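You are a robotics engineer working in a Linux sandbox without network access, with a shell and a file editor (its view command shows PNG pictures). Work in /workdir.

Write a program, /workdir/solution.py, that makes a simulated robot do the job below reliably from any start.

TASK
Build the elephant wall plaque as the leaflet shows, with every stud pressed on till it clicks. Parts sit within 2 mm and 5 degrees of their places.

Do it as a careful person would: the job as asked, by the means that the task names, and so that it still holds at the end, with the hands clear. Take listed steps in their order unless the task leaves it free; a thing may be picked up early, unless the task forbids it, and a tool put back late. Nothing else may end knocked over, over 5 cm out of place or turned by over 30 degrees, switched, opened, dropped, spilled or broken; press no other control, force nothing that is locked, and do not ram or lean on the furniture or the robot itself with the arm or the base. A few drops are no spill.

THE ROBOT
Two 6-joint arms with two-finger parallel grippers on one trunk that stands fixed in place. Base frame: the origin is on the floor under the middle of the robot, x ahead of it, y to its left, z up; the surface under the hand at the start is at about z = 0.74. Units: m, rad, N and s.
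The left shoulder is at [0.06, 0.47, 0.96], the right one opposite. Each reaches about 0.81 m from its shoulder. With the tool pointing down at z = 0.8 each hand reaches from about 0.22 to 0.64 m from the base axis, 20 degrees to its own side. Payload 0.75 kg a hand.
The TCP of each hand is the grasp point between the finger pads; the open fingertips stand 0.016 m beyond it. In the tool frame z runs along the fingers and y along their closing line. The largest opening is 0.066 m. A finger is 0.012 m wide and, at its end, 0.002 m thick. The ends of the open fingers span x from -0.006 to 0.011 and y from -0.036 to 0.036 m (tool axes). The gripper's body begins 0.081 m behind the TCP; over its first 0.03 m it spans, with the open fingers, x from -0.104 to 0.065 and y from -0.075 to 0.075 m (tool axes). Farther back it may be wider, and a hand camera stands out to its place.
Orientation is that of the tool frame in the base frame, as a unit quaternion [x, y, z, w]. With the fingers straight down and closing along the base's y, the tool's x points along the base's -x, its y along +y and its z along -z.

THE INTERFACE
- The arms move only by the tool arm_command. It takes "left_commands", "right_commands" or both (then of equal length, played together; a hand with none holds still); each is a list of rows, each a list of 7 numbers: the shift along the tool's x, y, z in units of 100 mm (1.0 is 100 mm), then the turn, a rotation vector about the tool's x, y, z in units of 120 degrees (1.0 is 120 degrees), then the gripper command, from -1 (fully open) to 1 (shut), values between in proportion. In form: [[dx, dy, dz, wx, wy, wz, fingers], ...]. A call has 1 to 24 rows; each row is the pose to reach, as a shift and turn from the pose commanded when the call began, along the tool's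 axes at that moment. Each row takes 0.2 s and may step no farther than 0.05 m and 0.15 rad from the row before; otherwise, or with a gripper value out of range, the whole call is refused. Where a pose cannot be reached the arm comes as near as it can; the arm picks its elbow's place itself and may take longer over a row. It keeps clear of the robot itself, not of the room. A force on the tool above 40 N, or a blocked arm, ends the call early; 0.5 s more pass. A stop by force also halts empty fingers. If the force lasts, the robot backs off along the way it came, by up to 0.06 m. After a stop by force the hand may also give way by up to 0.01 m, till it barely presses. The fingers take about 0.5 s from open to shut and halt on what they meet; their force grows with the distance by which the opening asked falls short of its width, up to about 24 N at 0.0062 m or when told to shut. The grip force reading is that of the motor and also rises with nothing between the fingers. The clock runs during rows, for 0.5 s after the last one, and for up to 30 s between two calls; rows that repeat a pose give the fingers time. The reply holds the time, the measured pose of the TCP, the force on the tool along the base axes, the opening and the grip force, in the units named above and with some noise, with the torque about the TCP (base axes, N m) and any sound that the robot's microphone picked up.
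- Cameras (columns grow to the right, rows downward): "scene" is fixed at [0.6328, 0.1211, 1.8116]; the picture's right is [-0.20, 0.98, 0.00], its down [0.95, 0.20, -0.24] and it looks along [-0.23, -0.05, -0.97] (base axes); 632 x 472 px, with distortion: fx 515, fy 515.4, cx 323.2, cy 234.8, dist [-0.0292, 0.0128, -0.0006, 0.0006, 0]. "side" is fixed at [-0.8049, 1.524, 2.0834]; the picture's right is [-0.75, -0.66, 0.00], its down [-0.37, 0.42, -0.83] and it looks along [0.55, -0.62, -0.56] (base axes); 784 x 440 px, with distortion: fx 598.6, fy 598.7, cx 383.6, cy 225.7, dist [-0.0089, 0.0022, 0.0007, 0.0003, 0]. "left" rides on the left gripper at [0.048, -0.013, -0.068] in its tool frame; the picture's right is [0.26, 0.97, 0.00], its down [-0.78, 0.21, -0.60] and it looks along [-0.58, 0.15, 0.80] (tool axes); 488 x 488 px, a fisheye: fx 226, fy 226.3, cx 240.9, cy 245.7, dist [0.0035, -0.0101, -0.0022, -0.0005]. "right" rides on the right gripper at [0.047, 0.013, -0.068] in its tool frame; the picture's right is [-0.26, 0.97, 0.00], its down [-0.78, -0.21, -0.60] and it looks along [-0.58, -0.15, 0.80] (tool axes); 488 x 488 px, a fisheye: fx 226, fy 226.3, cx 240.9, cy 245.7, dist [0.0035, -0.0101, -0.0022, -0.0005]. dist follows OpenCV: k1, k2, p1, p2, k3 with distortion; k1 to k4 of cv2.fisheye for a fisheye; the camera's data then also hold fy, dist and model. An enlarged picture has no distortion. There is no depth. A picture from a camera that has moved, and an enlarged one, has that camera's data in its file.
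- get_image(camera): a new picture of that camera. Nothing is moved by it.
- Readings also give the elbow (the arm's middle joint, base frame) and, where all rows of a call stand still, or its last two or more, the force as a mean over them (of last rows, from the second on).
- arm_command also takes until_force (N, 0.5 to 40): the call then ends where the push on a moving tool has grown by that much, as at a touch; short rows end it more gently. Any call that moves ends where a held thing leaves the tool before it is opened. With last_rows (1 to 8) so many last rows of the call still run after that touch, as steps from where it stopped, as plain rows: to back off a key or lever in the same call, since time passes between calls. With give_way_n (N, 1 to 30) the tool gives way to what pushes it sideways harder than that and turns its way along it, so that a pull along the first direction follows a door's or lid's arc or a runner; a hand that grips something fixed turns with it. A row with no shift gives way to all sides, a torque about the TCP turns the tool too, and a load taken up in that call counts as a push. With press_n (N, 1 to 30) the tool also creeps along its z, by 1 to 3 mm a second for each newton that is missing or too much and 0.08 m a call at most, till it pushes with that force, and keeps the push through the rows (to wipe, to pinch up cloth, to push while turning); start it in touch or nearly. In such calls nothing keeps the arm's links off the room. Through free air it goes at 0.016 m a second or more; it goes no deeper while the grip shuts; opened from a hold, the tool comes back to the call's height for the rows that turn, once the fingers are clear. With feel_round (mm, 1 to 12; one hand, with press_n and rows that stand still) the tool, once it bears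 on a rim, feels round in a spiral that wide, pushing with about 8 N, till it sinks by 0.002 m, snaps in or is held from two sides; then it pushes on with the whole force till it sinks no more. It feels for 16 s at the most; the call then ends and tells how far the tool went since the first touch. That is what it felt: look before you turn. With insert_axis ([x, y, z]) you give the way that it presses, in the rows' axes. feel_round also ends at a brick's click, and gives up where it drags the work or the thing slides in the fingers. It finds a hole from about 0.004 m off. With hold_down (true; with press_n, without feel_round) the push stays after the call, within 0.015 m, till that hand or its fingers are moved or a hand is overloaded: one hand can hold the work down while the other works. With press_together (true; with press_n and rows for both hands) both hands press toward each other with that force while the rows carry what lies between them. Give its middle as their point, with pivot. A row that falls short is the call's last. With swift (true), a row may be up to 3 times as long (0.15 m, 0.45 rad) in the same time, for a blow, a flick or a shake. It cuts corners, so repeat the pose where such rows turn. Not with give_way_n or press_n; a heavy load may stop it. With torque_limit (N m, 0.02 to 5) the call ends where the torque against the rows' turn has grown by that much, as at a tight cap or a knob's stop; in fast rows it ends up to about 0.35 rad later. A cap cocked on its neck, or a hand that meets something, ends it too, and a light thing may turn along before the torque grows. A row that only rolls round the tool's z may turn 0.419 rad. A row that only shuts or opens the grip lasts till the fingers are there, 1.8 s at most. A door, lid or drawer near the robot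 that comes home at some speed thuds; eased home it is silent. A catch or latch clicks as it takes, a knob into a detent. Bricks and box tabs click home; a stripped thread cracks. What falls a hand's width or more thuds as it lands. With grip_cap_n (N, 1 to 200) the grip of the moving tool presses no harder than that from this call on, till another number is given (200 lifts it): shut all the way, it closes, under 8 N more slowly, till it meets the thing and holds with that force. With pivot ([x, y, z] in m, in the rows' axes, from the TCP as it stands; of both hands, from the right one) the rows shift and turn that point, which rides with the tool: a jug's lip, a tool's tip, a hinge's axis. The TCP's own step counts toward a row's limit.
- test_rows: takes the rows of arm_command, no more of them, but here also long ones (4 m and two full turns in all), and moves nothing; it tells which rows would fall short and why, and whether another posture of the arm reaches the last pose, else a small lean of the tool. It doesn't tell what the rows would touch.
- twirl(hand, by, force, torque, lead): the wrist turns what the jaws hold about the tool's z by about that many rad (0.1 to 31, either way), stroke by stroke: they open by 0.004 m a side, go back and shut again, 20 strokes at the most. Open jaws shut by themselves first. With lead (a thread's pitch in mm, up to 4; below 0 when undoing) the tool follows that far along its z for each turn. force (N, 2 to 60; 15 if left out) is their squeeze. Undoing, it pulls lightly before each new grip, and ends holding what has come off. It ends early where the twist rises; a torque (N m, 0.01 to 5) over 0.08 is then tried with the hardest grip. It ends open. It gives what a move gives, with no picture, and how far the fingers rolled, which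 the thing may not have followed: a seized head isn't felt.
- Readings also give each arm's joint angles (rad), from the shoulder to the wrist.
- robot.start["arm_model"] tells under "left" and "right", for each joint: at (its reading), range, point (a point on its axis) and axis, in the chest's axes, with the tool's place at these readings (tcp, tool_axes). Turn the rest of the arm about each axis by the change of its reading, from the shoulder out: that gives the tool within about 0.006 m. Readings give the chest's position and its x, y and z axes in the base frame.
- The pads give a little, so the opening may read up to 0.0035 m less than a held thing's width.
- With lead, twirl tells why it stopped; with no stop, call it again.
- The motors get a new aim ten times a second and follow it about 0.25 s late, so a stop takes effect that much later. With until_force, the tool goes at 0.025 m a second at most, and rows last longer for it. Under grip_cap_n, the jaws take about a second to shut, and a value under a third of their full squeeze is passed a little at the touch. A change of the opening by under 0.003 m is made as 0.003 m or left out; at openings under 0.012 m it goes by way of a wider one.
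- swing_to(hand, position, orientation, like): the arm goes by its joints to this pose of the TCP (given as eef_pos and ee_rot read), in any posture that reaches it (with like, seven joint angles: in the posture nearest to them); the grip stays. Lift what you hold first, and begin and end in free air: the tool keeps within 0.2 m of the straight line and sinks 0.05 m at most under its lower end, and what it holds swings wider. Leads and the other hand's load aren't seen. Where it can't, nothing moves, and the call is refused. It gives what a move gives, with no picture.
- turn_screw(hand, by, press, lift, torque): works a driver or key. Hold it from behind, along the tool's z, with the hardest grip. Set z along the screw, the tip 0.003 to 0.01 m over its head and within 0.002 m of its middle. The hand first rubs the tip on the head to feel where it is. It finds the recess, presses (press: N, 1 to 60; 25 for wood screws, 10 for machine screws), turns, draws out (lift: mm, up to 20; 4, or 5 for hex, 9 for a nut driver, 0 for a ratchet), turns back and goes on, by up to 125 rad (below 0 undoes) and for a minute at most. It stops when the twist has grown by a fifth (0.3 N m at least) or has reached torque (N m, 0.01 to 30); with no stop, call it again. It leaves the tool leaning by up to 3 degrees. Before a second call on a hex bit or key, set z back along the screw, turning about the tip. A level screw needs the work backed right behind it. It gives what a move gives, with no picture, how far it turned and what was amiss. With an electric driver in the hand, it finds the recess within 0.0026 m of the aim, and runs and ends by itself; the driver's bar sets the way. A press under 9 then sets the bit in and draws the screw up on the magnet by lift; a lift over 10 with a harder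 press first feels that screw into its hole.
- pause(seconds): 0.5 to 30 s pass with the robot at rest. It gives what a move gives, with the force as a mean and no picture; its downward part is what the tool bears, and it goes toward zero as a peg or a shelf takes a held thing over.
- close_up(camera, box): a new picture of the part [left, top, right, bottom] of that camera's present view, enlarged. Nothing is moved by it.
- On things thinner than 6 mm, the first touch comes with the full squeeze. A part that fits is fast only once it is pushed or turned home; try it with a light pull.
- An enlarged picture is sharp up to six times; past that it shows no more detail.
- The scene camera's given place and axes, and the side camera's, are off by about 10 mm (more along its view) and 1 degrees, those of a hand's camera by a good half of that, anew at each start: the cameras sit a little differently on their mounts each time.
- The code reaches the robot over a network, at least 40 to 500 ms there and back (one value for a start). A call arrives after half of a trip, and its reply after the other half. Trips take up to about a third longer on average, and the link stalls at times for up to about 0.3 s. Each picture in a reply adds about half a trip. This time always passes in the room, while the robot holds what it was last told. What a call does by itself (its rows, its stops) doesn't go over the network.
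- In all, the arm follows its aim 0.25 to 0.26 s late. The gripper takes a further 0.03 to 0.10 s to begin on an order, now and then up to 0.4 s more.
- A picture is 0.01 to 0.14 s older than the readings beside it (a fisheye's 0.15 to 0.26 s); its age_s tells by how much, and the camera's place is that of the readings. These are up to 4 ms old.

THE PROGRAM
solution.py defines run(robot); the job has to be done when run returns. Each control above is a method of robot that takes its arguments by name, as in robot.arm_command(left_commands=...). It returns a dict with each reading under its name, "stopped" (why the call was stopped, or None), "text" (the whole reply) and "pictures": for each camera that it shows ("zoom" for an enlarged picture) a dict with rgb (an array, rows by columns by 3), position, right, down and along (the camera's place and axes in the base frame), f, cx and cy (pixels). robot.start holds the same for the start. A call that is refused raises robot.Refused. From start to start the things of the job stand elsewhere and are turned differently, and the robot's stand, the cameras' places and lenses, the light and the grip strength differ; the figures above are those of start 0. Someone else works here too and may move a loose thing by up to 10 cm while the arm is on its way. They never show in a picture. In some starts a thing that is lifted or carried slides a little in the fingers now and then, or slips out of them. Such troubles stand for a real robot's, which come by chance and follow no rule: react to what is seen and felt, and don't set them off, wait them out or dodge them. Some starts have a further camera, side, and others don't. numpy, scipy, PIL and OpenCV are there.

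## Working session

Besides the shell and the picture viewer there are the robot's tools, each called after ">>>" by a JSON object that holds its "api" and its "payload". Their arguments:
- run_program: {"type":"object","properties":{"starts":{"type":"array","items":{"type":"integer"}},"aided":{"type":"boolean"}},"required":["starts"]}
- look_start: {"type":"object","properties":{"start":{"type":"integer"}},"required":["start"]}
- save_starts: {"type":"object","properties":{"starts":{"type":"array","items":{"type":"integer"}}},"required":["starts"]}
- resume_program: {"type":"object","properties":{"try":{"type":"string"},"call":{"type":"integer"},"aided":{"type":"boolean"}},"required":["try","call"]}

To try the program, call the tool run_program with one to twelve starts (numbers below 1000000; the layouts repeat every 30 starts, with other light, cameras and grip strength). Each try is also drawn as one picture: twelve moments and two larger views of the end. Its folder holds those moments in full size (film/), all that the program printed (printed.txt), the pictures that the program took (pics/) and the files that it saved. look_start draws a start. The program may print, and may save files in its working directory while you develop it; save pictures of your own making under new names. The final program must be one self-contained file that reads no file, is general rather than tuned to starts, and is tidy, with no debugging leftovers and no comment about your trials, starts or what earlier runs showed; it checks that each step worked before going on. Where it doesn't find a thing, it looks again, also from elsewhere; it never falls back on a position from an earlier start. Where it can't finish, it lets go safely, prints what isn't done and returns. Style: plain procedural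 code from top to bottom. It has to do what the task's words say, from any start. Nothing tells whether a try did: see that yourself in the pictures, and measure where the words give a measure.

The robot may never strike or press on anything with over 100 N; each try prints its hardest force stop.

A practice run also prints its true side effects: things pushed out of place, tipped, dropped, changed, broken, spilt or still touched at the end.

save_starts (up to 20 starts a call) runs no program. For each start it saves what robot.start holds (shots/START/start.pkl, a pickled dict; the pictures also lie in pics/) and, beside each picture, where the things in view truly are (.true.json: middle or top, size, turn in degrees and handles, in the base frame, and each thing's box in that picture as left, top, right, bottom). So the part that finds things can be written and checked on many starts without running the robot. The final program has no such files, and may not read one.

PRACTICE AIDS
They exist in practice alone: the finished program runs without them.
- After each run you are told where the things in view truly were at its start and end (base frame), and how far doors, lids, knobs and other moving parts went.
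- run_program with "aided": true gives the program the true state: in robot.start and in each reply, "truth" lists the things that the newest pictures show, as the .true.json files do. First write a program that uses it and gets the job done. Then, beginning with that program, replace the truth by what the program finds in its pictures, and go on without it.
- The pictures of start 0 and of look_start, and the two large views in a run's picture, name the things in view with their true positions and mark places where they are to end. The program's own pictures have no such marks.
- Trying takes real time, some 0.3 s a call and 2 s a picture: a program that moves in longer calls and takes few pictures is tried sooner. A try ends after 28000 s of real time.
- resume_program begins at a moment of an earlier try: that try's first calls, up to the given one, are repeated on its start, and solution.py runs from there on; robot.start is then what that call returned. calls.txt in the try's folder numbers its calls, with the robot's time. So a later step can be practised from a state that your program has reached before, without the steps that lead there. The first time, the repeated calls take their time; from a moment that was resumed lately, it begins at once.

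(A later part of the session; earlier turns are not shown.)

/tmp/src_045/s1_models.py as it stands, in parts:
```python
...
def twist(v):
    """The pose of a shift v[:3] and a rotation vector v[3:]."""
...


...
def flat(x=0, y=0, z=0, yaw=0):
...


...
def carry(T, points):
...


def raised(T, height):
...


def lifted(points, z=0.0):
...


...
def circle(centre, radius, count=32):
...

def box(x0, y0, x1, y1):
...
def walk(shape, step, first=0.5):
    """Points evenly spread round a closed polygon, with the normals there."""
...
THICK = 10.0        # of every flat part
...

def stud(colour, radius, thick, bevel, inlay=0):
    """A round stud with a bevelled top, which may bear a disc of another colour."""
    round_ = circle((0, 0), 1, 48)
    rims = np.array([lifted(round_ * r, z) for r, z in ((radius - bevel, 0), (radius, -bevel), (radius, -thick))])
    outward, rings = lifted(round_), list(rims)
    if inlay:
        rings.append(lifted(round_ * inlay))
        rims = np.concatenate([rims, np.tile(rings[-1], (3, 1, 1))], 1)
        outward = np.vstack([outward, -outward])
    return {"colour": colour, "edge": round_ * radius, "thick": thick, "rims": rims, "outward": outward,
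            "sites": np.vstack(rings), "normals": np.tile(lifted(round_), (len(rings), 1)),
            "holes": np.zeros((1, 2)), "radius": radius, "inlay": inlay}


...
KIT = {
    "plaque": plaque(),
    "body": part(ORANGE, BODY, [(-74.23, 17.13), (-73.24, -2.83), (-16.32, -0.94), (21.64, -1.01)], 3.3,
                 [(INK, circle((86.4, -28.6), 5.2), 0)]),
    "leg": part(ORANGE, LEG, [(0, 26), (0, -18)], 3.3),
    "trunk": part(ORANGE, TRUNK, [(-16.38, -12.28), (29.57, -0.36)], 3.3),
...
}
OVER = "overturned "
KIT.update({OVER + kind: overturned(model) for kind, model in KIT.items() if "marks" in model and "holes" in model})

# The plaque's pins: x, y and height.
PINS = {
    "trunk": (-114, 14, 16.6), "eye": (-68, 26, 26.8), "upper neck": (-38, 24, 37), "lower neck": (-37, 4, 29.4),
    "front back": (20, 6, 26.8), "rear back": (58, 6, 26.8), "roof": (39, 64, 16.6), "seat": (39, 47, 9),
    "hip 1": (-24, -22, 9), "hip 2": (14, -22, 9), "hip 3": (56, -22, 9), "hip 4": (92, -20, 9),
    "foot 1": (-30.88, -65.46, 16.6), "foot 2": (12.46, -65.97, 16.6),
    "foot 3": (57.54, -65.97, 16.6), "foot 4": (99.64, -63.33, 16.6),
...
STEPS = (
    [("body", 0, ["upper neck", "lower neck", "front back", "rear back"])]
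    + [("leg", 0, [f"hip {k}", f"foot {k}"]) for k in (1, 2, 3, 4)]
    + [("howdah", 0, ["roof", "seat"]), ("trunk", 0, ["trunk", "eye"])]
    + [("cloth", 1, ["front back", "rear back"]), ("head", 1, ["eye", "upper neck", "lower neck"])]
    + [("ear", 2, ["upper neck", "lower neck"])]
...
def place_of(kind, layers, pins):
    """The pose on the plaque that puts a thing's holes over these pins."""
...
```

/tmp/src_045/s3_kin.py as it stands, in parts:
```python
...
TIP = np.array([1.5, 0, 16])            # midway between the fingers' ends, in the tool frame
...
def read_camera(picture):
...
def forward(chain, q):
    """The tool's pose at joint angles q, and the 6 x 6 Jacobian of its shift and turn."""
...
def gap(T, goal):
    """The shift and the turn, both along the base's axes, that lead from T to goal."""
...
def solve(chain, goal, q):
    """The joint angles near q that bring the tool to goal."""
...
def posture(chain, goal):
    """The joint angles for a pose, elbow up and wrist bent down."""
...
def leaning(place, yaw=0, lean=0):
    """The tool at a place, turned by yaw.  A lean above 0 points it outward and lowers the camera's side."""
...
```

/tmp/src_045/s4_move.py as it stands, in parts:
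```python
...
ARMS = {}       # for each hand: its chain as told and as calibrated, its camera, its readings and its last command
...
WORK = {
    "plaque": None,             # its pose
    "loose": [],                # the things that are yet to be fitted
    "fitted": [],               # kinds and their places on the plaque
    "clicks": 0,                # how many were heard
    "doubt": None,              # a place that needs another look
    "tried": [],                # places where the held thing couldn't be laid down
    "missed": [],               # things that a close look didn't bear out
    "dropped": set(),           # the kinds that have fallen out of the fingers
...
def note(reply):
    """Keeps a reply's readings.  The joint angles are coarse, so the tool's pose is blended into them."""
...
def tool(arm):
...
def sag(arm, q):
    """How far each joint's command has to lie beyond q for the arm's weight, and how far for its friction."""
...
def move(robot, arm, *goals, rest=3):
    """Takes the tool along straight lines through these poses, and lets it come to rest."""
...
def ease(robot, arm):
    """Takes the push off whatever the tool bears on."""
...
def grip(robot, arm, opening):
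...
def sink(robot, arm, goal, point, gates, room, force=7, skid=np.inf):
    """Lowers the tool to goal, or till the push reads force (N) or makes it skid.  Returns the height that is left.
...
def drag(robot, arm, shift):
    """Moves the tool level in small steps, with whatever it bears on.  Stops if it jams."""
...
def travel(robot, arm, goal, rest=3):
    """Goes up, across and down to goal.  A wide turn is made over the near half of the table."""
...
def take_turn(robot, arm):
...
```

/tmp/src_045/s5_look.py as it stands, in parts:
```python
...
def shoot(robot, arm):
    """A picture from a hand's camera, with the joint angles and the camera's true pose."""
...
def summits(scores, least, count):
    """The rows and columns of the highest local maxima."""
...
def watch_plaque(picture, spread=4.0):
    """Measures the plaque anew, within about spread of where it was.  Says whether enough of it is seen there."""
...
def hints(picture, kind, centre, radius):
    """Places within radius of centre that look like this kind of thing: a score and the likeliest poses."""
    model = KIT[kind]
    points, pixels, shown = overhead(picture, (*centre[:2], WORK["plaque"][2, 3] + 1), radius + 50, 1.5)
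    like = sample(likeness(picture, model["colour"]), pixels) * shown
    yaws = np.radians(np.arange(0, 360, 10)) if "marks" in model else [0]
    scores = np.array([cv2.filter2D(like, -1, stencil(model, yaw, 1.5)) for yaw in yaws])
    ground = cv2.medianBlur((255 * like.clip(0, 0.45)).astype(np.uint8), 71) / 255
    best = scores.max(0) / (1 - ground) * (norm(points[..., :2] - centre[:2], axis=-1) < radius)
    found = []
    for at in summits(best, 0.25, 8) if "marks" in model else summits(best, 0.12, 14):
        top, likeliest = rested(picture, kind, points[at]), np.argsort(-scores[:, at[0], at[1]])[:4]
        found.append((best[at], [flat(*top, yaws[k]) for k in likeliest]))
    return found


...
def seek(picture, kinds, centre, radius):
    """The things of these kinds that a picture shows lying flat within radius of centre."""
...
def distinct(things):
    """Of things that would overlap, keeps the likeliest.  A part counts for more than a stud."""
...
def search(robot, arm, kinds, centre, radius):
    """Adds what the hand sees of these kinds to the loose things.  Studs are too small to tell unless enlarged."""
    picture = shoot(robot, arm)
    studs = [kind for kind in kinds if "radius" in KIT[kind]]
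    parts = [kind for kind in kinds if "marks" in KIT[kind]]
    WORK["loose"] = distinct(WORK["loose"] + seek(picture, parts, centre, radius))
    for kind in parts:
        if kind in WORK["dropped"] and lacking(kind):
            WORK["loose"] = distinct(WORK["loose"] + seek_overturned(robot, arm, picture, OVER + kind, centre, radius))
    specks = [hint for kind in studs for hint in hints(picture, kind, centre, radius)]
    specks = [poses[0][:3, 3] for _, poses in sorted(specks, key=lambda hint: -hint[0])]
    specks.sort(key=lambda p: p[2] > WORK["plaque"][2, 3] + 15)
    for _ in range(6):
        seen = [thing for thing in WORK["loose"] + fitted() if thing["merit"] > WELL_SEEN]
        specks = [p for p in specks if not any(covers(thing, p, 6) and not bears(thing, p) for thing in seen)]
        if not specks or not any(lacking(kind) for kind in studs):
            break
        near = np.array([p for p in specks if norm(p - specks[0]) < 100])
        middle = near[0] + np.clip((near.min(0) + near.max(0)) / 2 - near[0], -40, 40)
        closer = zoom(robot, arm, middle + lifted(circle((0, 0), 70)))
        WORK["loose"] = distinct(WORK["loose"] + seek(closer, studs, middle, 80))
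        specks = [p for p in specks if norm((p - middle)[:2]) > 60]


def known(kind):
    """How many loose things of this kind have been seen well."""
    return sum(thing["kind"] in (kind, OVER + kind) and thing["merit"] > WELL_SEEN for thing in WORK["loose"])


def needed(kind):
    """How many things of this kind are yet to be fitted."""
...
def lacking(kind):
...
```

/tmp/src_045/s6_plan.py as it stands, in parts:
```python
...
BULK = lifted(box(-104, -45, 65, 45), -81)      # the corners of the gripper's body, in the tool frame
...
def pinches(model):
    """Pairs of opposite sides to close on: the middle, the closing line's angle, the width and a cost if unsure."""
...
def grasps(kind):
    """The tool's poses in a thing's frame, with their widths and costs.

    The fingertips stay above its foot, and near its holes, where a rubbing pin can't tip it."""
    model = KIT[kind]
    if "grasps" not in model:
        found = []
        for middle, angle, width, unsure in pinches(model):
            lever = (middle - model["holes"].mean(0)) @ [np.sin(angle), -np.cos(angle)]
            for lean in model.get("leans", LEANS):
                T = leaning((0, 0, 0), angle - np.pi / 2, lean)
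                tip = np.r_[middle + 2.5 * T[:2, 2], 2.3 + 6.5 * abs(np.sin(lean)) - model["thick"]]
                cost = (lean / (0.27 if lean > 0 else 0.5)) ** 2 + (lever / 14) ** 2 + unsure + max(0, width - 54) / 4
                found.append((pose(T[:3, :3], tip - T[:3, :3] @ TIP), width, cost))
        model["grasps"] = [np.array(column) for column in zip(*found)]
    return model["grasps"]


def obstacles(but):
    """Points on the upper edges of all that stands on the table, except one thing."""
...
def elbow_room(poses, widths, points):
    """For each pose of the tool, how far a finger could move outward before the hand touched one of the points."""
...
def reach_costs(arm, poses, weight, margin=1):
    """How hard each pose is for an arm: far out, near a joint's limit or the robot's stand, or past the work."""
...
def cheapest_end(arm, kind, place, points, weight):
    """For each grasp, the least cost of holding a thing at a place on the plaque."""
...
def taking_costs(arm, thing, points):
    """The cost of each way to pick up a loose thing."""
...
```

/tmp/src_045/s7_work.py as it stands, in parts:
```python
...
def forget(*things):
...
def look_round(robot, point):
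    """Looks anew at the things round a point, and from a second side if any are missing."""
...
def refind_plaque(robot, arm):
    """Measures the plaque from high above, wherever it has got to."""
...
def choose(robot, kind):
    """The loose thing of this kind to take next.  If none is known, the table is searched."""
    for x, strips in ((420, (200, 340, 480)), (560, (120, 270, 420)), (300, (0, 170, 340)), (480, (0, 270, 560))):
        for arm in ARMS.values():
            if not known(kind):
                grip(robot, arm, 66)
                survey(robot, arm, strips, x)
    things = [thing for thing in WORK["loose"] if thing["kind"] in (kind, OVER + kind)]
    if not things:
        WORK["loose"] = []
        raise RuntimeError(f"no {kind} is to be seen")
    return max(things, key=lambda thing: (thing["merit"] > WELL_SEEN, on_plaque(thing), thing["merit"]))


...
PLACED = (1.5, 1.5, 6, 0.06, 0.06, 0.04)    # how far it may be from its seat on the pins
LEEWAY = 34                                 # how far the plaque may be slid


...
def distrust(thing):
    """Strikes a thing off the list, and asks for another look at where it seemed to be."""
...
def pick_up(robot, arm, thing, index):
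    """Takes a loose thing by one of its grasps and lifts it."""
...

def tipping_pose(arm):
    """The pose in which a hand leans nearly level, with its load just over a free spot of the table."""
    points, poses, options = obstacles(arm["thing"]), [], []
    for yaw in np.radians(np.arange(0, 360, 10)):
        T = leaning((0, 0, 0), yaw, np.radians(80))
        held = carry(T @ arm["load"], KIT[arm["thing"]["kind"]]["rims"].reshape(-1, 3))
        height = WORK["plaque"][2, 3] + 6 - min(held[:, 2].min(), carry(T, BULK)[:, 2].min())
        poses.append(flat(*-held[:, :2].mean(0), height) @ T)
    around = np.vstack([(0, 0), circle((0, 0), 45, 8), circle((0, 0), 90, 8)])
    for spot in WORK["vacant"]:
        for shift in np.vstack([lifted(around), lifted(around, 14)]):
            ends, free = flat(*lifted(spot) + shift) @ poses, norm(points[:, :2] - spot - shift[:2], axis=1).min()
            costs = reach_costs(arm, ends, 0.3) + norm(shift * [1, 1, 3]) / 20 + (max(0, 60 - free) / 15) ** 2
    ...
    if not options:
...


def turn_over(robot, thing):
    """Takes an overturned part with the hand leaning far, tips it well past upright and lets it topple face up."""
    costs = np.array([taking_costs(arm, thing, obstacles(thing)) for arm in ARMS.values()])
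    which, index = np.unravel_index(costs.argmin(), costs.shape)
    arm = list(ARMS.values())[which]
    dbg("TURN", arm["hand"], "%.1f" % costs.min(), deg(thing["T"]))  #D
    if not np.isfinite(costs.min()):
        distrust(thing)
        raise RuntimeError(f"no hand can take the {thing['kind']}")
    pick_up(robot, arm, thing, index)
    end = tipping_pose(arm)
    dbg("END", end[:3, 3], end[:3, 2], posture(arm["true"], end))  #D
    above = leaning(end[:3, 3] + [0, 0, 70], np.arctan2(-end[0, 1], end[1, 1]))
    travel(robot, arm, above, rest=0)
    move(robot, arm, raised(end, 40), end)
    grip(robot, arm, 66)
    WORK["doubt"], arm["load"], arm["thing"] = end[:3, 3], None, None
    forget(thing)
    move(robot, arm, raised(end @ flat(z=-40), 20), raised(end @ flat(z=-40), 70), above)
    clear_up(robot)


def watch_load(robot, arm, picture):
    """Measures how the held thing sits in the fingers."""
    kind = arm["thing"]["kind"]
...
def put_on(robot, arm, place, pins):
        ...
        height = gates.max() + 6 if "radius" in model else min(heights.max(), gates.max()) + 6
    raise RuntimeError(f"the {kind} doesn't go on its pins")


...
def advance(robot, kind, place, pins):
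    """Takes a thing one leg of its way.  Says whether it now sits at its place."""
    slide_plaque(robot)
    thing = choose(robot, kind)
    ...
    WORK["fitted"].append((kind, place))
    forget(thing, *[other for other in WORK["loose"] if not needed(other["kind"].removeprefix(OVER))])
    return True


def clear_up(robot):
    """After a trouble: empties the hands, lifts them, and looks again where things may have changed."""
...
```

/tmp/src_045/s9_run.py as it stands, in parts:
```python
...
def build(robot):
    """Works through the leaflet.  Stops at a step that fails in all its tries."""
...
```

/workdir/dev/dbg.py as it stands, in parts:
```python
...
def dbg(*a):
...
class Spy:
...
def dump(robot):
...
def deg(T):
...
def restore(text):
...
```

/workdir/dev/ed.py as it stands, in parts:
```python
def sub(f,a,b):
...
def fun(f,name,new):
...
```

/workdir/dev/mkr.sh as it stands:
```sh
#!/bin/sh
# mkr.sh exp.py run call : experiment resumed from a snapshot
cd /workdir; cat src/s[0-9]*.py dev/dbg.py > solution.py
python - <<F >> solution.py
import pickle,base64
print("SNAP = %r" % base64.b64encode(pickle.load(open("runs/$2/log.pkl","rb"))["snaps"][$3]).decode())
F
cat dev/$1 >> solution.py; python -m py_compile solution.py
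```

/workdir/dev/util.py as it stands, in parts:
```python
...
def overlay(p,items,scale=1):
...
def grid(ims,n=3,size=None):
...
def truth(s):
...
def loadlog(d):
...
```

```bash
cd /workdir/dev && cat > e_.py <<'E'
from ed import *
sub('s1_models.py','''def stud(colour,''','''def upright(model):
    """A narrow part that stands on its long edge: from above it is a bar, with bare wood on its +x side."""
    height, length = np.ptp(model["edge"], axis=0) - 3
    edge, outward = walk(box(-THICK, -length, THICK, length) / 2, 2.0)
    rims = np.array([lifted(edge), np.c_[edge, -height * (outward[:, 0] < 0.5)]])
    return {"colour": model["colour"], "edge": edge, "thick": height, "holes": np.zeros((1, 2)), "rims": rims,
            "outward": lifted(outward), "sites": rims[0], "normals": lifted(outward), "leans": [0], "hold": 14,
            "pinches": [((0, along), angle, THICK, 0) for along in range(-21, 22, 7) for angle in (0, np.pi)]}


def stud(colour,''')
sub('s1_models.py','''OVER = "overturned "
''','''OVER, UP = "overturned ", "upright "
''')
sub('s1_models.py','''if "marks" in model and "holes" in model})
''','''if "marks" in model and "holes" in model})
KIT[UP + "leg"] = upright(KIT["leg"])
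''')
sub('s6_plan.py','''        for middle, angle, width, unsure in pinches(model):''','''        hold = model.get("hold", model["thick"])
        for middle, angle, width, unsure in model.get("pinches") or pinches(model):''')
sub('s6_plan.py','''2.3 + 6.5 * abs(np.sin(lean)) - model["thick"]]''','''2.3 + 6.5 * abs(np.sin(lean)) - hold]''')
sub('s5_look.py','''    yaws = np.radians(np.arange(0, 360, 10)) if "marks" in model else [0]
    scores''','''    yaws = [0] if "radius" in model else np.radians(np.arange(0, 360, 10))
    scores''')
sub('s5_look.py','''summits(best, 0.25, 8) if "marks" in model else summits(best, 0.12, 14)''','''summits(best, 0.12, 14) if "radius" in model else summits(best, 0.25, 8)''')
sub('s5_look.py','''OVER + kind, centre, radius))
''','''OVER + kind, centre, radius))
            if UP + kind in KIT and lacking(kind):
                WORK["loose"] = distinct(WORK["loose"] + seek(picture, [UP + kind], centre, radius))
''')
sub('s5_look.py','''thing["kind"] in (kind, OVER + kind) and''','''thing["kind"].endswith(kind) and''')
sub('s7_work.py','''if thing["kind"] in (kind, OVER + kind)]''','''if thing["kind"].endswith(kind)]''')
sub('s7_work.py','''    forget(thing, *[other for other in WORK["loose"] if not needed(other["kind"].removeprefix(OVER))])''',
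'''    forget(thing, *[other for other in WORK["loose"] if other["kind"].endswith(kind) and not needed(kind)])''')
fun('s7_work.py','tipping_pose','''
def tipping_pose(arm, turn):
    """The pose in which a hand, turned from upright by this twist, has its load just over a free spot of the table."""
    points, poses, options = obstacles(arm["thing"]), [], []
    for yaw in np.radians(np.arange(0, 360, 10)):
        T = leaning((0, 0, 0), yaw) @ twist(turn)
        held = carry(T @ arm["load"], KIT[arm["thing"]["kind"]]["rims"].reshape(-1, 3))
        height = WORK["plaque"][2, 3] + 6 - min(held[:, 2].min(), carry(T, BULK)[:, 2].min())
        poses.append(flat(*-held[:, :2].mean(0), height) @ T)
    around = np.vstack([(0, 0), circle((0, 0), 45, 8), circle((0, 0), 90, 8)])
    for spot in WORK["vacant"]:
        for shift in np.vstack([lifted(around), lifted(around, 14)]):
            ends, free = flat(*lifted(spot) + shift) @ poses, norm(points[:, :2] - spot - shift[:2], axis=1).min()
            way = [raised(ends @ twist(-share * turn), 70 * share ** 0.4) for share in np.linspace(0, 1, 6)]
            costs = reach_costs(arm, np.vstack(way), 0.3).reshape(6, -1).max(0)
            costs += norm(shift * [1, 1, 3]) / 20 + (max(0, 60 - free) / 15) ** 2
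            for T in WORK["tipped"]:
                costs += 4 * (norm(ends[:, :3, 3] - T[:3, 3], axis=1) < 70) + 4 * (ends[:, :3, 2] @ T[:3, 2] > 0.8)
            costs[elbow_room(ends, np.zeros(len(ends)), points) < 0] = np.inf
            if np.isfinite(costs.min()):
                options.append((costs.min(), ends[costs.argmin()]))
    if not options:
        raise RuntimeError(f"there is no room to turn the {arm['thing']['kind']}")
    dbg("END %.1f" % min(cost for cost, _ in options), len(options))  #D
    return min(options, key=lambda option: option[0])[1]
''')
fun('s7_work.py','turn_over','''
def turn_over(robot, thing):
    """Takes a part that lies on its face or stands on its edge, tips it past its balance and lets it topple face up."""
    costs = np.array([taking_costs(arm, thing, obstacles(thing)) for arm in ARMS.values()])
    which, index = np.unravel_index(costs.argmin(), costs.shape)
    arm, on_edge = list(ARMS.values())[which], thing["kind"].startswith(UP)
    dbg("TURN", thing["kind"], arm["hand"], "%.1f" % costs.min(), deg(thing["T"]))  #D
    if not np.isfinite(costs.min()):
        distrust(thing)
        raise RuntimeError(f"no hand can take the {thing['kind']}")
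    pick_up(robot, arm, thing, index)
    turn = np.r_[0, 0, 0, 0.8 * arm["load"][:3, 1] if on_edge else (0, -1.4, 0)]
    end = tipping_pose(arm, turn)
    dbg("END", end[:3, 3], end[:3, 2], posture(arm["true"], end))  #D
    above = raised(end @ twist(-turn), 70)
    WORK["tipped"].append(end)
    travel(robot, arm, above, rest=0)
    move(robot, arm, raised(end, 40), end)
    grip(robot, arm, 26 if on_edge else 66)
    WORK["doubt"], WORK["tipped"], arm["load"], arm["thing"] = end[:3, 3], [], None, None
    forget(thing)
    move(robot, arm, raised(end @ flat(z=-40), 20), raised(end @ flat(z=-40), 70), above)
    clear_up(robot)
''')
sub('s4_move.py','''    "missed": [], ''','''    "tipped": [],               # poses in which it couldn't be tipped over
    "missed": [], ''')
E
python e_.py && cd .. && cat > /tmp/t11.py <<'E'
import sys; sys.path.insert(0,'/workdir/dev')
from util import *
L=loadlog('048_start129'); WORK.setdefault('tipped',[])
d='/workdir/runs/045_start129/pics/'
arm=ARMS['left']
def load(n):
    j=json.load(open(d+n+'.json')); p=dict(arm['lens']); p.update({k:j[k] for k in ('position','right','down','along')}); p['rgb']=cv2.imread(d+n+'.png')[:,:,::-1].copy()
    T=read_camera(p)@inv(arm['mount']); q=solve(arm['told'],T,posture(arm['told'],T)); p['pose']=forward(arm['true'],q)[0]@arm['camera']; return p
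p=load('627_left'); print(watch_plaque(p)); WORK['fitted']=[('body',place_of(*STEPS[0]))]
ims=[]
for n in ['627_left','679_left','736_left','807_left','817_left','873_left']:
    p=load(n); out=[]
    for kind in ('leg',UP+'leg'):
        for t in seek(p,[kind],WORK['plaque'][:3,3],190):
            print(n,kind,deg(t['T']),'%.2f'%t['merit']); 
            if kind!='leg': out.append((KIT[kind],dict(T=t['T'],outline=1)))
    ims.append(overlay(p,out,1.5))
grid(ims,3,500)
E
python /tmp/t11.py
```

```text
True
627_left upright leg [389.1 205.1 769.8  -0.   -0.  -13.7] 0.74
736_left leg [368.8  81.1 757.8   0.   -0.  124.6] 0.97
807_left leg [413.  219.2 758.3  -0.    0.  149.3] 0.60
807_left leg [404.2 207.5 759.9  -0.   -0.  151.6] 0.63
817_left leg [401.9 207.6 762.4  -0.    0.  151.7] 0.62
```

View /tmp/a.png

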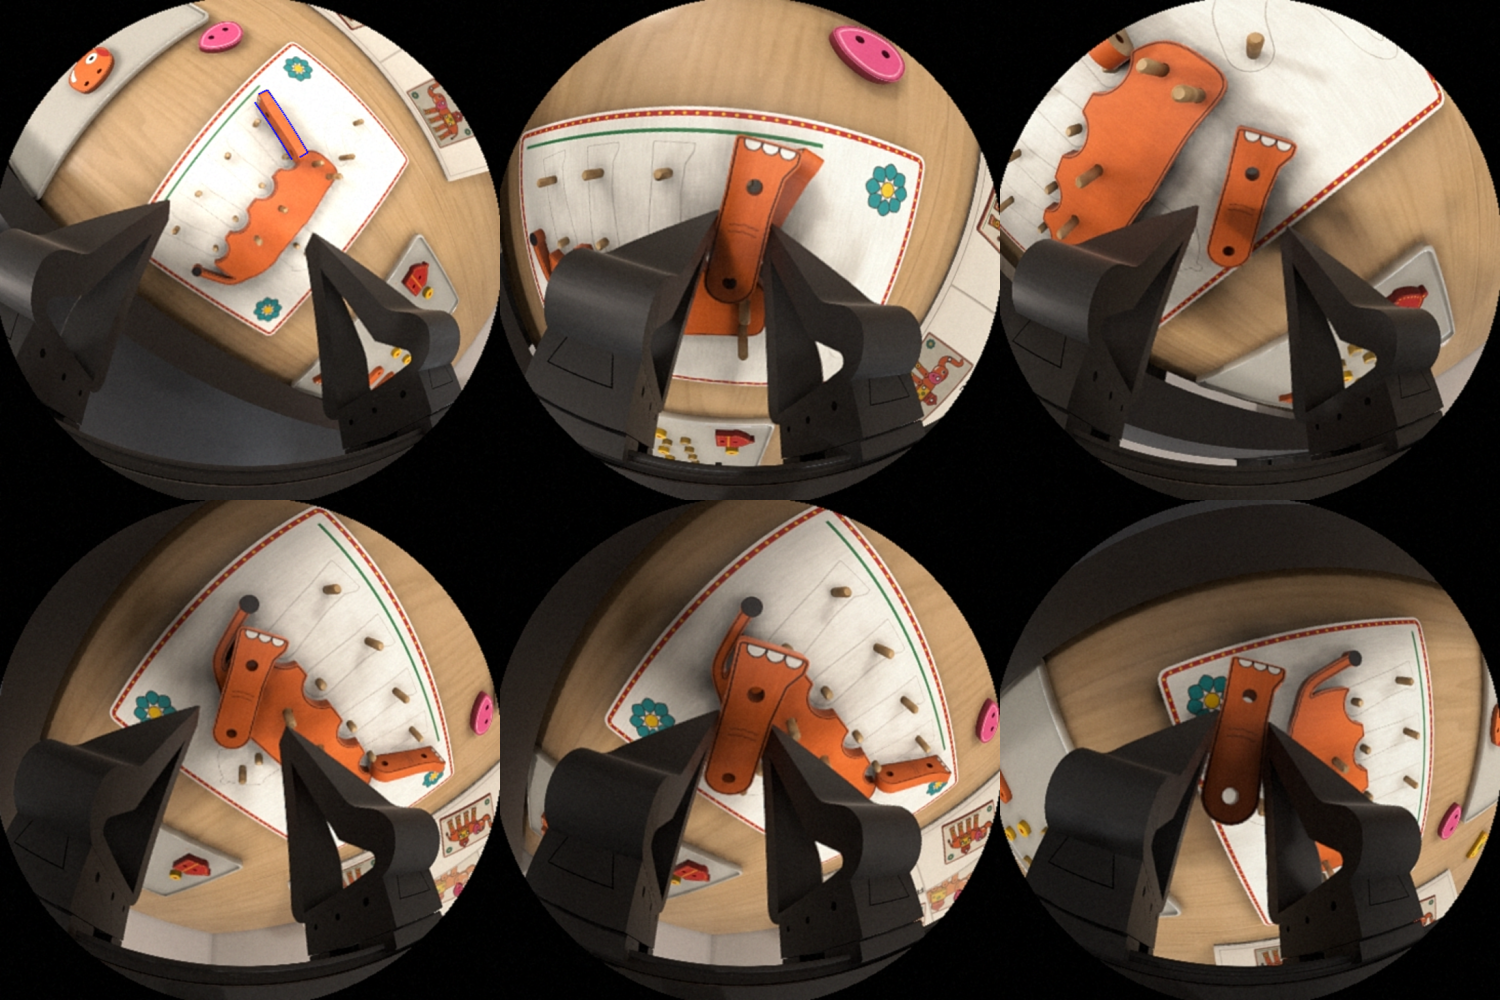

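```bash
cd /workdir && python - <<'E'
import glob,os
calls=[l.split() for l in open('runs/045_start129/calls.txt')]
pc=[int(c[0]) for c in calls if c[3] in('get_image','close_up')]
files=sorted(int(os.path.basename(f).split('_')[0]) for f in glob.glob('runs/045_start129/pics/*.png') if not os.path.basename(f).startswith('000'))
m=dict(zip(files,pc)); print(len(pc),len(files),[ (k,m[k]) for k in (602,620,621,627,629,633)])
E
cat > /tmp/t12.py <<'E'
import sys; sys.path.insert(0,'/workdir/dev')
from util import *
L=loadlog('046_start129')
def hardest():
    places = [(kind, WORK["plaque"] @ place_of(kind, layers, pins)) for kind, layers, pins in STEPS[len(WORK["fitted"]):]]
    return [min((grasps(kind)[2] + reach_costs(arm, T @ grasps(kind)[0], 1)).min() for arm in ARMS.values()) for kind, T in places]
def full():
    out=[]; keep=list(WORK['fitted'])
    for kind,layers,pins in STEPS[len(keep):]:
        place=place_of(kind,layers,pins); pts=obstacles(None)
        out.append(min((grasps(kind)[2]+cheapest_end(a,kind,place,pts,1)).min() for a in ARMS.values()))
        WORK['fitted'].append((kind,place))
    WORK['fitted']=keep; return out
print(deg(WORK['plaque']),len(WORK['fitted']),WORK['slides'])
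P=WORK['plaque']; WORK['loose']=[]
for dx in (-20,0,10,20,30,40):
    WORK['plaque']=flat(dx)@P; t=time.time()
    print(dx,np.round(hardest()),'%.2f'%(time.time()-t)); print('  ',np.round(full()))
E
python /tmp/t12.py
```

```text
293 293 [(602, 547), (620, 565), (621, 566), (627, 572), (629, 574), (633, 577)]
[ 318.6  176.1  750.1    0.1    0.1 -173.3] 4 [array([34.,  0.])]
-20 [inf  0.  0.  0.  1.  0.  0.  0.  0. 33.  0.  0.  0.  0.  0.  0.] 0.52
   [inf  0.  0.  0.  1.  0.  0.  0.  0. 33.  0.  0.  0.  0.  0.  0.]
0 [inf  0.  0.  0.  1.  0.  0.  0.  0.  6.  0.  0.  0.  0.  0.  0.] 0.05
   [inf  0.  0.  0.  1.  0.  0.  0.  0.  6.  0.  0.  0.  0.  0.  0.]
10 [30.  0.  0.  0.  1.  0.  0.  0.  0.  1.  0.  0.  0.  0.  0.  0.] 0.05
   [33.  0.  0.  0.  1.  0.  0.  0.  0.  1.  0.  0.  0.  0.  0.  0.]
20 [15.  0.  0.  0.  1.  0.  0.  0.  0.  0.  0.  0.  0.  0.  0.  0.] 0.05
   [17.  0.  0.  0.  1.  0.  0.  0.  0.  0.  0.  0.  0.  0.  0.  0.]
30 [6. 0. 0. 0. 1. 0. 0. 0. 0. 0. 0. 0. 0. 0. 0. 0.] 0.05
   [7. 0. 0. 0. 1. 0. 0. 0. 0. 0. 0. 0. 0. 0. 0. 0.]
40 [1. 0. 0. 0. 1. 0. 0. 0. 0. 0. 0. 0. 0. 0. 0. 0.] 0.05
   [1. 0. 0. 0. 1. 0. 0. 0. 0. 0. 0. 0. 0. 0. 0. 0.]
```

```bash
cd /workdir/dev && cat > e_.py <<'E'
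from ed import *
fun('s7_work.py','slide_plaque','''
def hardest_place():
    """The cost of reaching the hardest of the places that are still open."""
    places = [(grasps(kind), place_of(kind, layers, pins)) for kind, layers, pins in STEPS[len(WORK["fitted"]):]]
    return max(min((own + reach_costs(arm, WORK["plaque"] @ place @ poses, 1)).min() for arm in ARMS.values())
               for (poses, _, own), place in places)


def plaque_shift():
    """How the plaque should be slid into easier reach: no more than LEEWAY in all, unless a place is out of reach."""
    here, slid = WORK["plaque"][:2, 3], sum(WORK["slides"], np.zeros(2))
    wanted = slid + LEEWAY * np.sign(np.clip(here, *HANDY) - here)
    shift = wanted / max(1, norm(wanted) / max(LEEWAY, norm(slid))) - slid
    if norm(shift) < 15 and hardest_place() > 30:
        return np.clip(HANDY.mean(0) - here, -30, 30)
    return shift


def slide_plaque(robot):
    """Slides the plaque, if need be, by a pin near its middle or by the cloth that sits on that pin."""
    shift, places = plaque_shift(), dict(WORK["fitted"])
    if norm(shift) < 15 or len(WORK["slides"]) > 5:
        return
    WORK["slides"].append(np.zeros(2))
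    kind, handle = ("cloth", places["cloth"]) if "cloth" in places else ("pin", flat(*PINS["front back"]))
    poses, widths, own = grasps(kind)
    ends = [end @ WORK["plaque"] @ handle @ poses for end in (flat(), flat(*shift))]
    costs = np.array([own + widths / 5 + sum(reach_costs(arm, end, 0.5) for end in ends) for arm in ARMS.values()])
    which, index = np.unravel_index(costs.argmin(), costs.shape)
    arm, grasp, opening = list(ARMS.values())[which], handle @ poses[index], min(66, widths[index] + 18)
    dbg("SLIDE", kind, shift, "%.1f" % costs.min(), deg(WORK["plaque"]))  #D
    take_turn(robot, arm)
    arm["opening"] = opening
    travel(robot, arm, raised(WORK["plaque"] @ grasp, 45))
    if watch_plaque(shoot(robot, arm)):
        move(robot, arm, raised(WORK["plaque"] @ grasp, 22))
        if sink(robot, arm, WORK["plaque"] @ grasp, TIP, [15], 1.5) < 4:
            grip(robot, arm, 0)
            start = tool(arm)
            drag(robot, arm, shift)
            ease(robot, arm)
            WORK["slides"][-1] = shift
            WORK["plaque"] = flat(*gap(start, tool(arm))[:2]) @ WORK["plaque"]
            grip(robot, arm, opening)
        move(robot, arm, raised(tool(arm), 45))
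    refind_plaque(robot, arm)
''')
sub('s7_work.py','''LEEWAY = 34                                 # how far the plaque may be slid
''','''HANDY = np.array([(345, -20), (455, 200)])  # the corners of the region where the plaque is easy to reach
LEEWAY = 34                                 # how far the plaque may be slid toward it
''')
sub('s7_work.py','''    raise RuntimeError(f"the {kind} doesn't go on its pins")''','''    WORK["doubt"] = (WORK["plaque"] @ place)[:3, 3]
    raise RuntimeError(f"the {kind} doesn't go on its pins")''')
E
python e_.py; cd ..; cat > dev/y2.py <<'E'
def run(robot):
    start = robot.start
    robot = Spy(robot)
    try:
        restore(SNAP); WORK.setdefault("tipped", [])
        r = robot.pause(seconds=0.5); note(r)
        for arm in ARMS.values():
            arm["aim"] = arm["q"] + sag(arm, arm["q"])[0]
        WORK["fitted"] = [("body", place_of(*STEPS[0]))]
        WORK["dropped"] = {"leg"}
        legs = sorted([t for t in WORK["loose"] if t["kind"] == "leg"], key=lambda t: -t["T"][1, 3])
        gone = [legs[0]] + [t for t in WORK["loose"] if t["kind"] == "body"]
        WORK["vacant"] = [t["T"][:2, 3] for t in gone]; forget(*gone)
        refind_plaque(robot, ARMS["left"])
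        look_round(robot, WORK["plaque"][:3, 3] + [30, 40, 0])
        del STEPS[5:]
        build(robot)
    except BaseException as e:
        import traceback; print(traceback.format_exc()[-600:])
    finally:
        dump(robot)
E
python -c "
import pickle; print(list(pickle.load(open('runs/048_start129/log.pkl','rb'))['snaps']))"
```

```text
[83]
```

>>> {"api": "save_starts", "payload": {"starts": [20,21,22,23,24,25,26,27,28,29]}}

```text
shots/20: start.pkl, pics/000_scene.true.json, pics/000_right.true.json, pics/000_left.true.json, pics/000_side.true.json
shots/21: start.pkl, pics/000_scene.true.json, pics/000_right.true.json, pics/000_left.true.json, pics/000_side.true.json
shots/22: start.pkl, pics/000_scene.true.json, pics/000_right.true.json, pics/000_left.true.json, pics/000_side.true.json
shots/23: start.pkl, pics/000_scene.true.json, pics/000_right.true.json, pics/000_left.true.json, pics/000_side.true.json
shots/24: start.pkl, pics/000_scene.true.json, pics/000_right.true.json, pics/000_left.true.json, pics/000_side.true.json
shots/25: start.pkl, pics/000_scene.true.json, pics/000_right.true.json, pics/000_left.true.json, pics/000_side.true.json
shots/26: start.pkl, pics/000_scene.true.json, pics/000_right.true.json, pics/000_left.true.json, pics/000_side.true.json
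shots/27: start.pkl, pics/000_scene.true.json, pics/000_right.true.json, pics/000_left.true.json, pics/000_side.true.json
shots/28: start.pkl, pics/000_scene.true.json, pics/000_right.true.json, pics/000_left.true.json, pics/000_side.true.json
shots/29: start.pkl, pics/000_scene.true.json, pics/000_right.true.json, pics/000_left.true.json, pics/000_side.true.json
```

```bash
cd /workdir && sh dev/mkr.sh y2.py 048_start129 83 && cat > /tmp/t13.py <<'E'
import sys; sys.path.insert(0,'/workdir/dev')
from util import *
L=loadlog('048_start129')
for a in ARMS.values(): a['true']=a['told']
WORK['loose']=[]; WORK['fitted']=[]
for s in range(30):
    t=[t for t in truth(s) if 'plaque' in t['name']][0]
    yaw=t.get('turn',t.get('yaw'))
    if s==0: print(t)
    WORK['plaque']=flat(*1000*np.array(t['centre'][:2]),753,np.radians(yaw)); WORK['slides']=[]
    h0=hardest_place(); o=[]
    for k in range(3):
        sh=plaque_shift()
        if norm(sh)<15: break
        WORK['slides'].append(sh); WORK['plaque']=flat(*sh)@WORK['plaque']; o.append((sh.round().tolist(),round(min(99,hardest_place()))))
    print(s,t['centre'][:2],yaw,'%.0f'%h0,o)
E
python /tmp/t13.py
```

```text
{'name': 'elephant plaque', 'centre': [0.438, 0.108, 0.765], 'size': [0.296, 0.208, 0.05], 'yaw': -89.0, 'tilt': 0, 'foot_top_z': [0.74, 0.79], 'box': [163, 116, 373, 268]}
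0 [0.438, 0.108] -89.0 2 []
1 [0.391, 0.117] 102.0 1 []
2 [0.352, 0.057] -85.0 1 []
3 [0.397, 0.086] -95.0 1 []
4 [0.473, 0.103] -85.0 3 [([-34.0, 0.0], 2)]
5 [0.47, 0.121] -73.0 2 [([-34.0, 0.0], 2)]
6 [0.371, 0.124] -105.0 1 []
7 [0.476, 0.11] 175.0 inf [([-34.0, 0.0], 5)]
8 [0.426, 0.1] -86.0 1 []
9 [0.36, 0.166] -177.0 1 []
10 [0.442, 0.006] -98.0 3 []
11 [0.352, 0.055] -81.0 1 []
12 [0.386, 0.053] -14.0 2 []
13 [0.461, 0.124] -78.0 2 [([-34.0, 0.0], 1)]
14 [0.39, 0.177] 81.0 1 []
15 [0.409, 0.081] 93.0 2 []
16 [0.501, 0.037] -6.0 inf [([-34.0, 0.0], 13)]
17 [0.473, 0.067] -77.0 4 [([-34.0, 0.0], 2)]
18 [0.469, 0.057] 93.0 4 [([-34.0, 0.0], 2)]
19 [0.366, 0.116] -99.0 1 []
20 [0.491, 0.188] -85.0 1 [([-34.0, 0.0], 1)]
21 [0.45, -0.003] -92.0 3 []
22 [0.411, 0.071] 9.0 3 []
23 [0.416, 0.177] 2.0 1 []
24 [0.418, -0.028] -99.0 3 [([0.0, 34.0], 2)]
25 [0.392, 0.02] -89.0 2 []
26 [0.497, 0.063] 85.0 5 [([-34.0, 0.0], 3)]
27 [0.479, -0.021] -84.0 4 [([-24.0, 24.0], 3)]
28 [0.385, 0.023] -82.0 2 []
29 [0.502, 0.013] -103.0 6 [([-34.0, 0.0], 4)]
```

>>> {"api": "resume_program", "payload": {"try": "045_start129", "call": 572}}

```text
start 129: the program ran to its end; ended at 2424 s after 748 calls; force stops 0; side effects: none; picture: runs/050_start129/film.png
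truly, at the start (base frame, m): elephant plaque middle [0.36, 0.166, 0.765], turned -177.0 degrees; elephant body middle [0.222, 0.518, 0.75], turned -95.0 degrees; elephant trunk middle [0.327, 0.57, 0.75], turned -95.0 degrees; red howdah middle [0.425, -0.08, 0.75], turned -84.0 degrees; elephant head middle [0.315, 0.447, 0.75], turned -95.0 degrees; saddle cloth middle [0.585, 0.493, 0.745], turned -34.0 degrees; elephant ear middle [0.45, 0.338, 0.745], turned -99.0 degrees; elephant leg middle [0.229, -0.084, 0.75], turned -84.0 degrees; elephant leg middle [0.235, -0.14, 0.75], turned -84.0 degrees; elephant leg middle [0.242, -0.195, 0.75], turned -84.0 degrees; elephant leg middle [0.248, -0.251, 0.75], turned -84.0 degrees; mirror stud middle [0.328, -0.14, 0.75], turned -160.0 degrees; mirror stud middle [0.357, -0.116, 0.75], turned -84.0 degrees; mirror stud middle [0.362, -0.159, 0.75], turned -84.0 degrees; mirror stud middle [0.367, -0.203, 0.75], turned -84.0 degrees; mirror stud middle [0.371, -0.245, 0.75], turned -84.0 degrees
truly, at the end (base frame, m): elephant plaque middle [0.36, 0.164, 0.765], turned -177.0 degrees; elephant body middle [0.323, 0.156, 0.758], turned -177.0 degrees; elephant trunk middle [0.388, 0.565, 0.75], turned -80.0 degrees; red howdah middle [0.425, -0.08, 0.75], turned -84.0 degrees; elephant head middle [0.332, 0.438, 0.75], turned -101.0 degrees; saddle cloth middle [0.585, 0.493, 0.745], turned -34.0 degrees; elephant ear middle [0.45, 0.338, 0.745], turned -99.0 degrees; elephant leg middle [0.315, 0.155, 0.776], turned -44.0 degrees; elephant leg middle [0.346, 0.211, 0.758], turned -178.0 degrees; elephant leg middle [0.387, 0.213, 0.758], turned 174.0 degrees; elephant leg middle [0.303, 0.208, 0.758],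 turned -175.0 degrees; mirror stud middle [0.328, -0.14, 0.75], turned -160.0 degrees; mirror stud middle [0.357, -0.116, 0.75], turned -84.0 degrees; mirror stud middle [0.362, -0.159, 0.75], turned -84.0 degrees; mirror stud middle [0.367, -0.203, 0.75], turned -84.0 degrees; mirror stud middle [0.371, -0.245, 0.75], turned -84.0 degrees
Trying again: the leg isn't where it was.
Trying again: the leg doesn't go on its pins.
Trying again: the fingers don't get down beside the leg.
Trying again: the leg doesn't go on its pins.
Trying again: the leg can't be laid down there.
Trying again: the leg can't be laid down there.
Trying again: the left arm didn't get to its goal (stopped in row 12 (left hand): the held thing left the tool; the commanded pose is now the measured one).
Trying again: the leg has slipped.
Trying again: the overturned leg isn't where it was.
Trying again: the fingers don't get down beside the upright leg.
Trying again: no hand can take the upright leg.
Trying again: the left arm didn't get to its goal (it is out of reach).
Trying again: no hand can take the overturned leg.
Trying again: the left arm didn't get to its goal (it is out of reach).
Trying again: the overturned leg isn't where it was.
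Trying again: the left arm was stopped on its way down.
Trying again: the overturned leg isn't where it was.
Trying again: the fingers don't get down beside the upright leg.
Trying again: the upright leg isn't where it was.
Trying again: no hand can take the upright leg.
Trying again: no hand can take the upright leg.
Trying again: no hand can take the upright leg.
```

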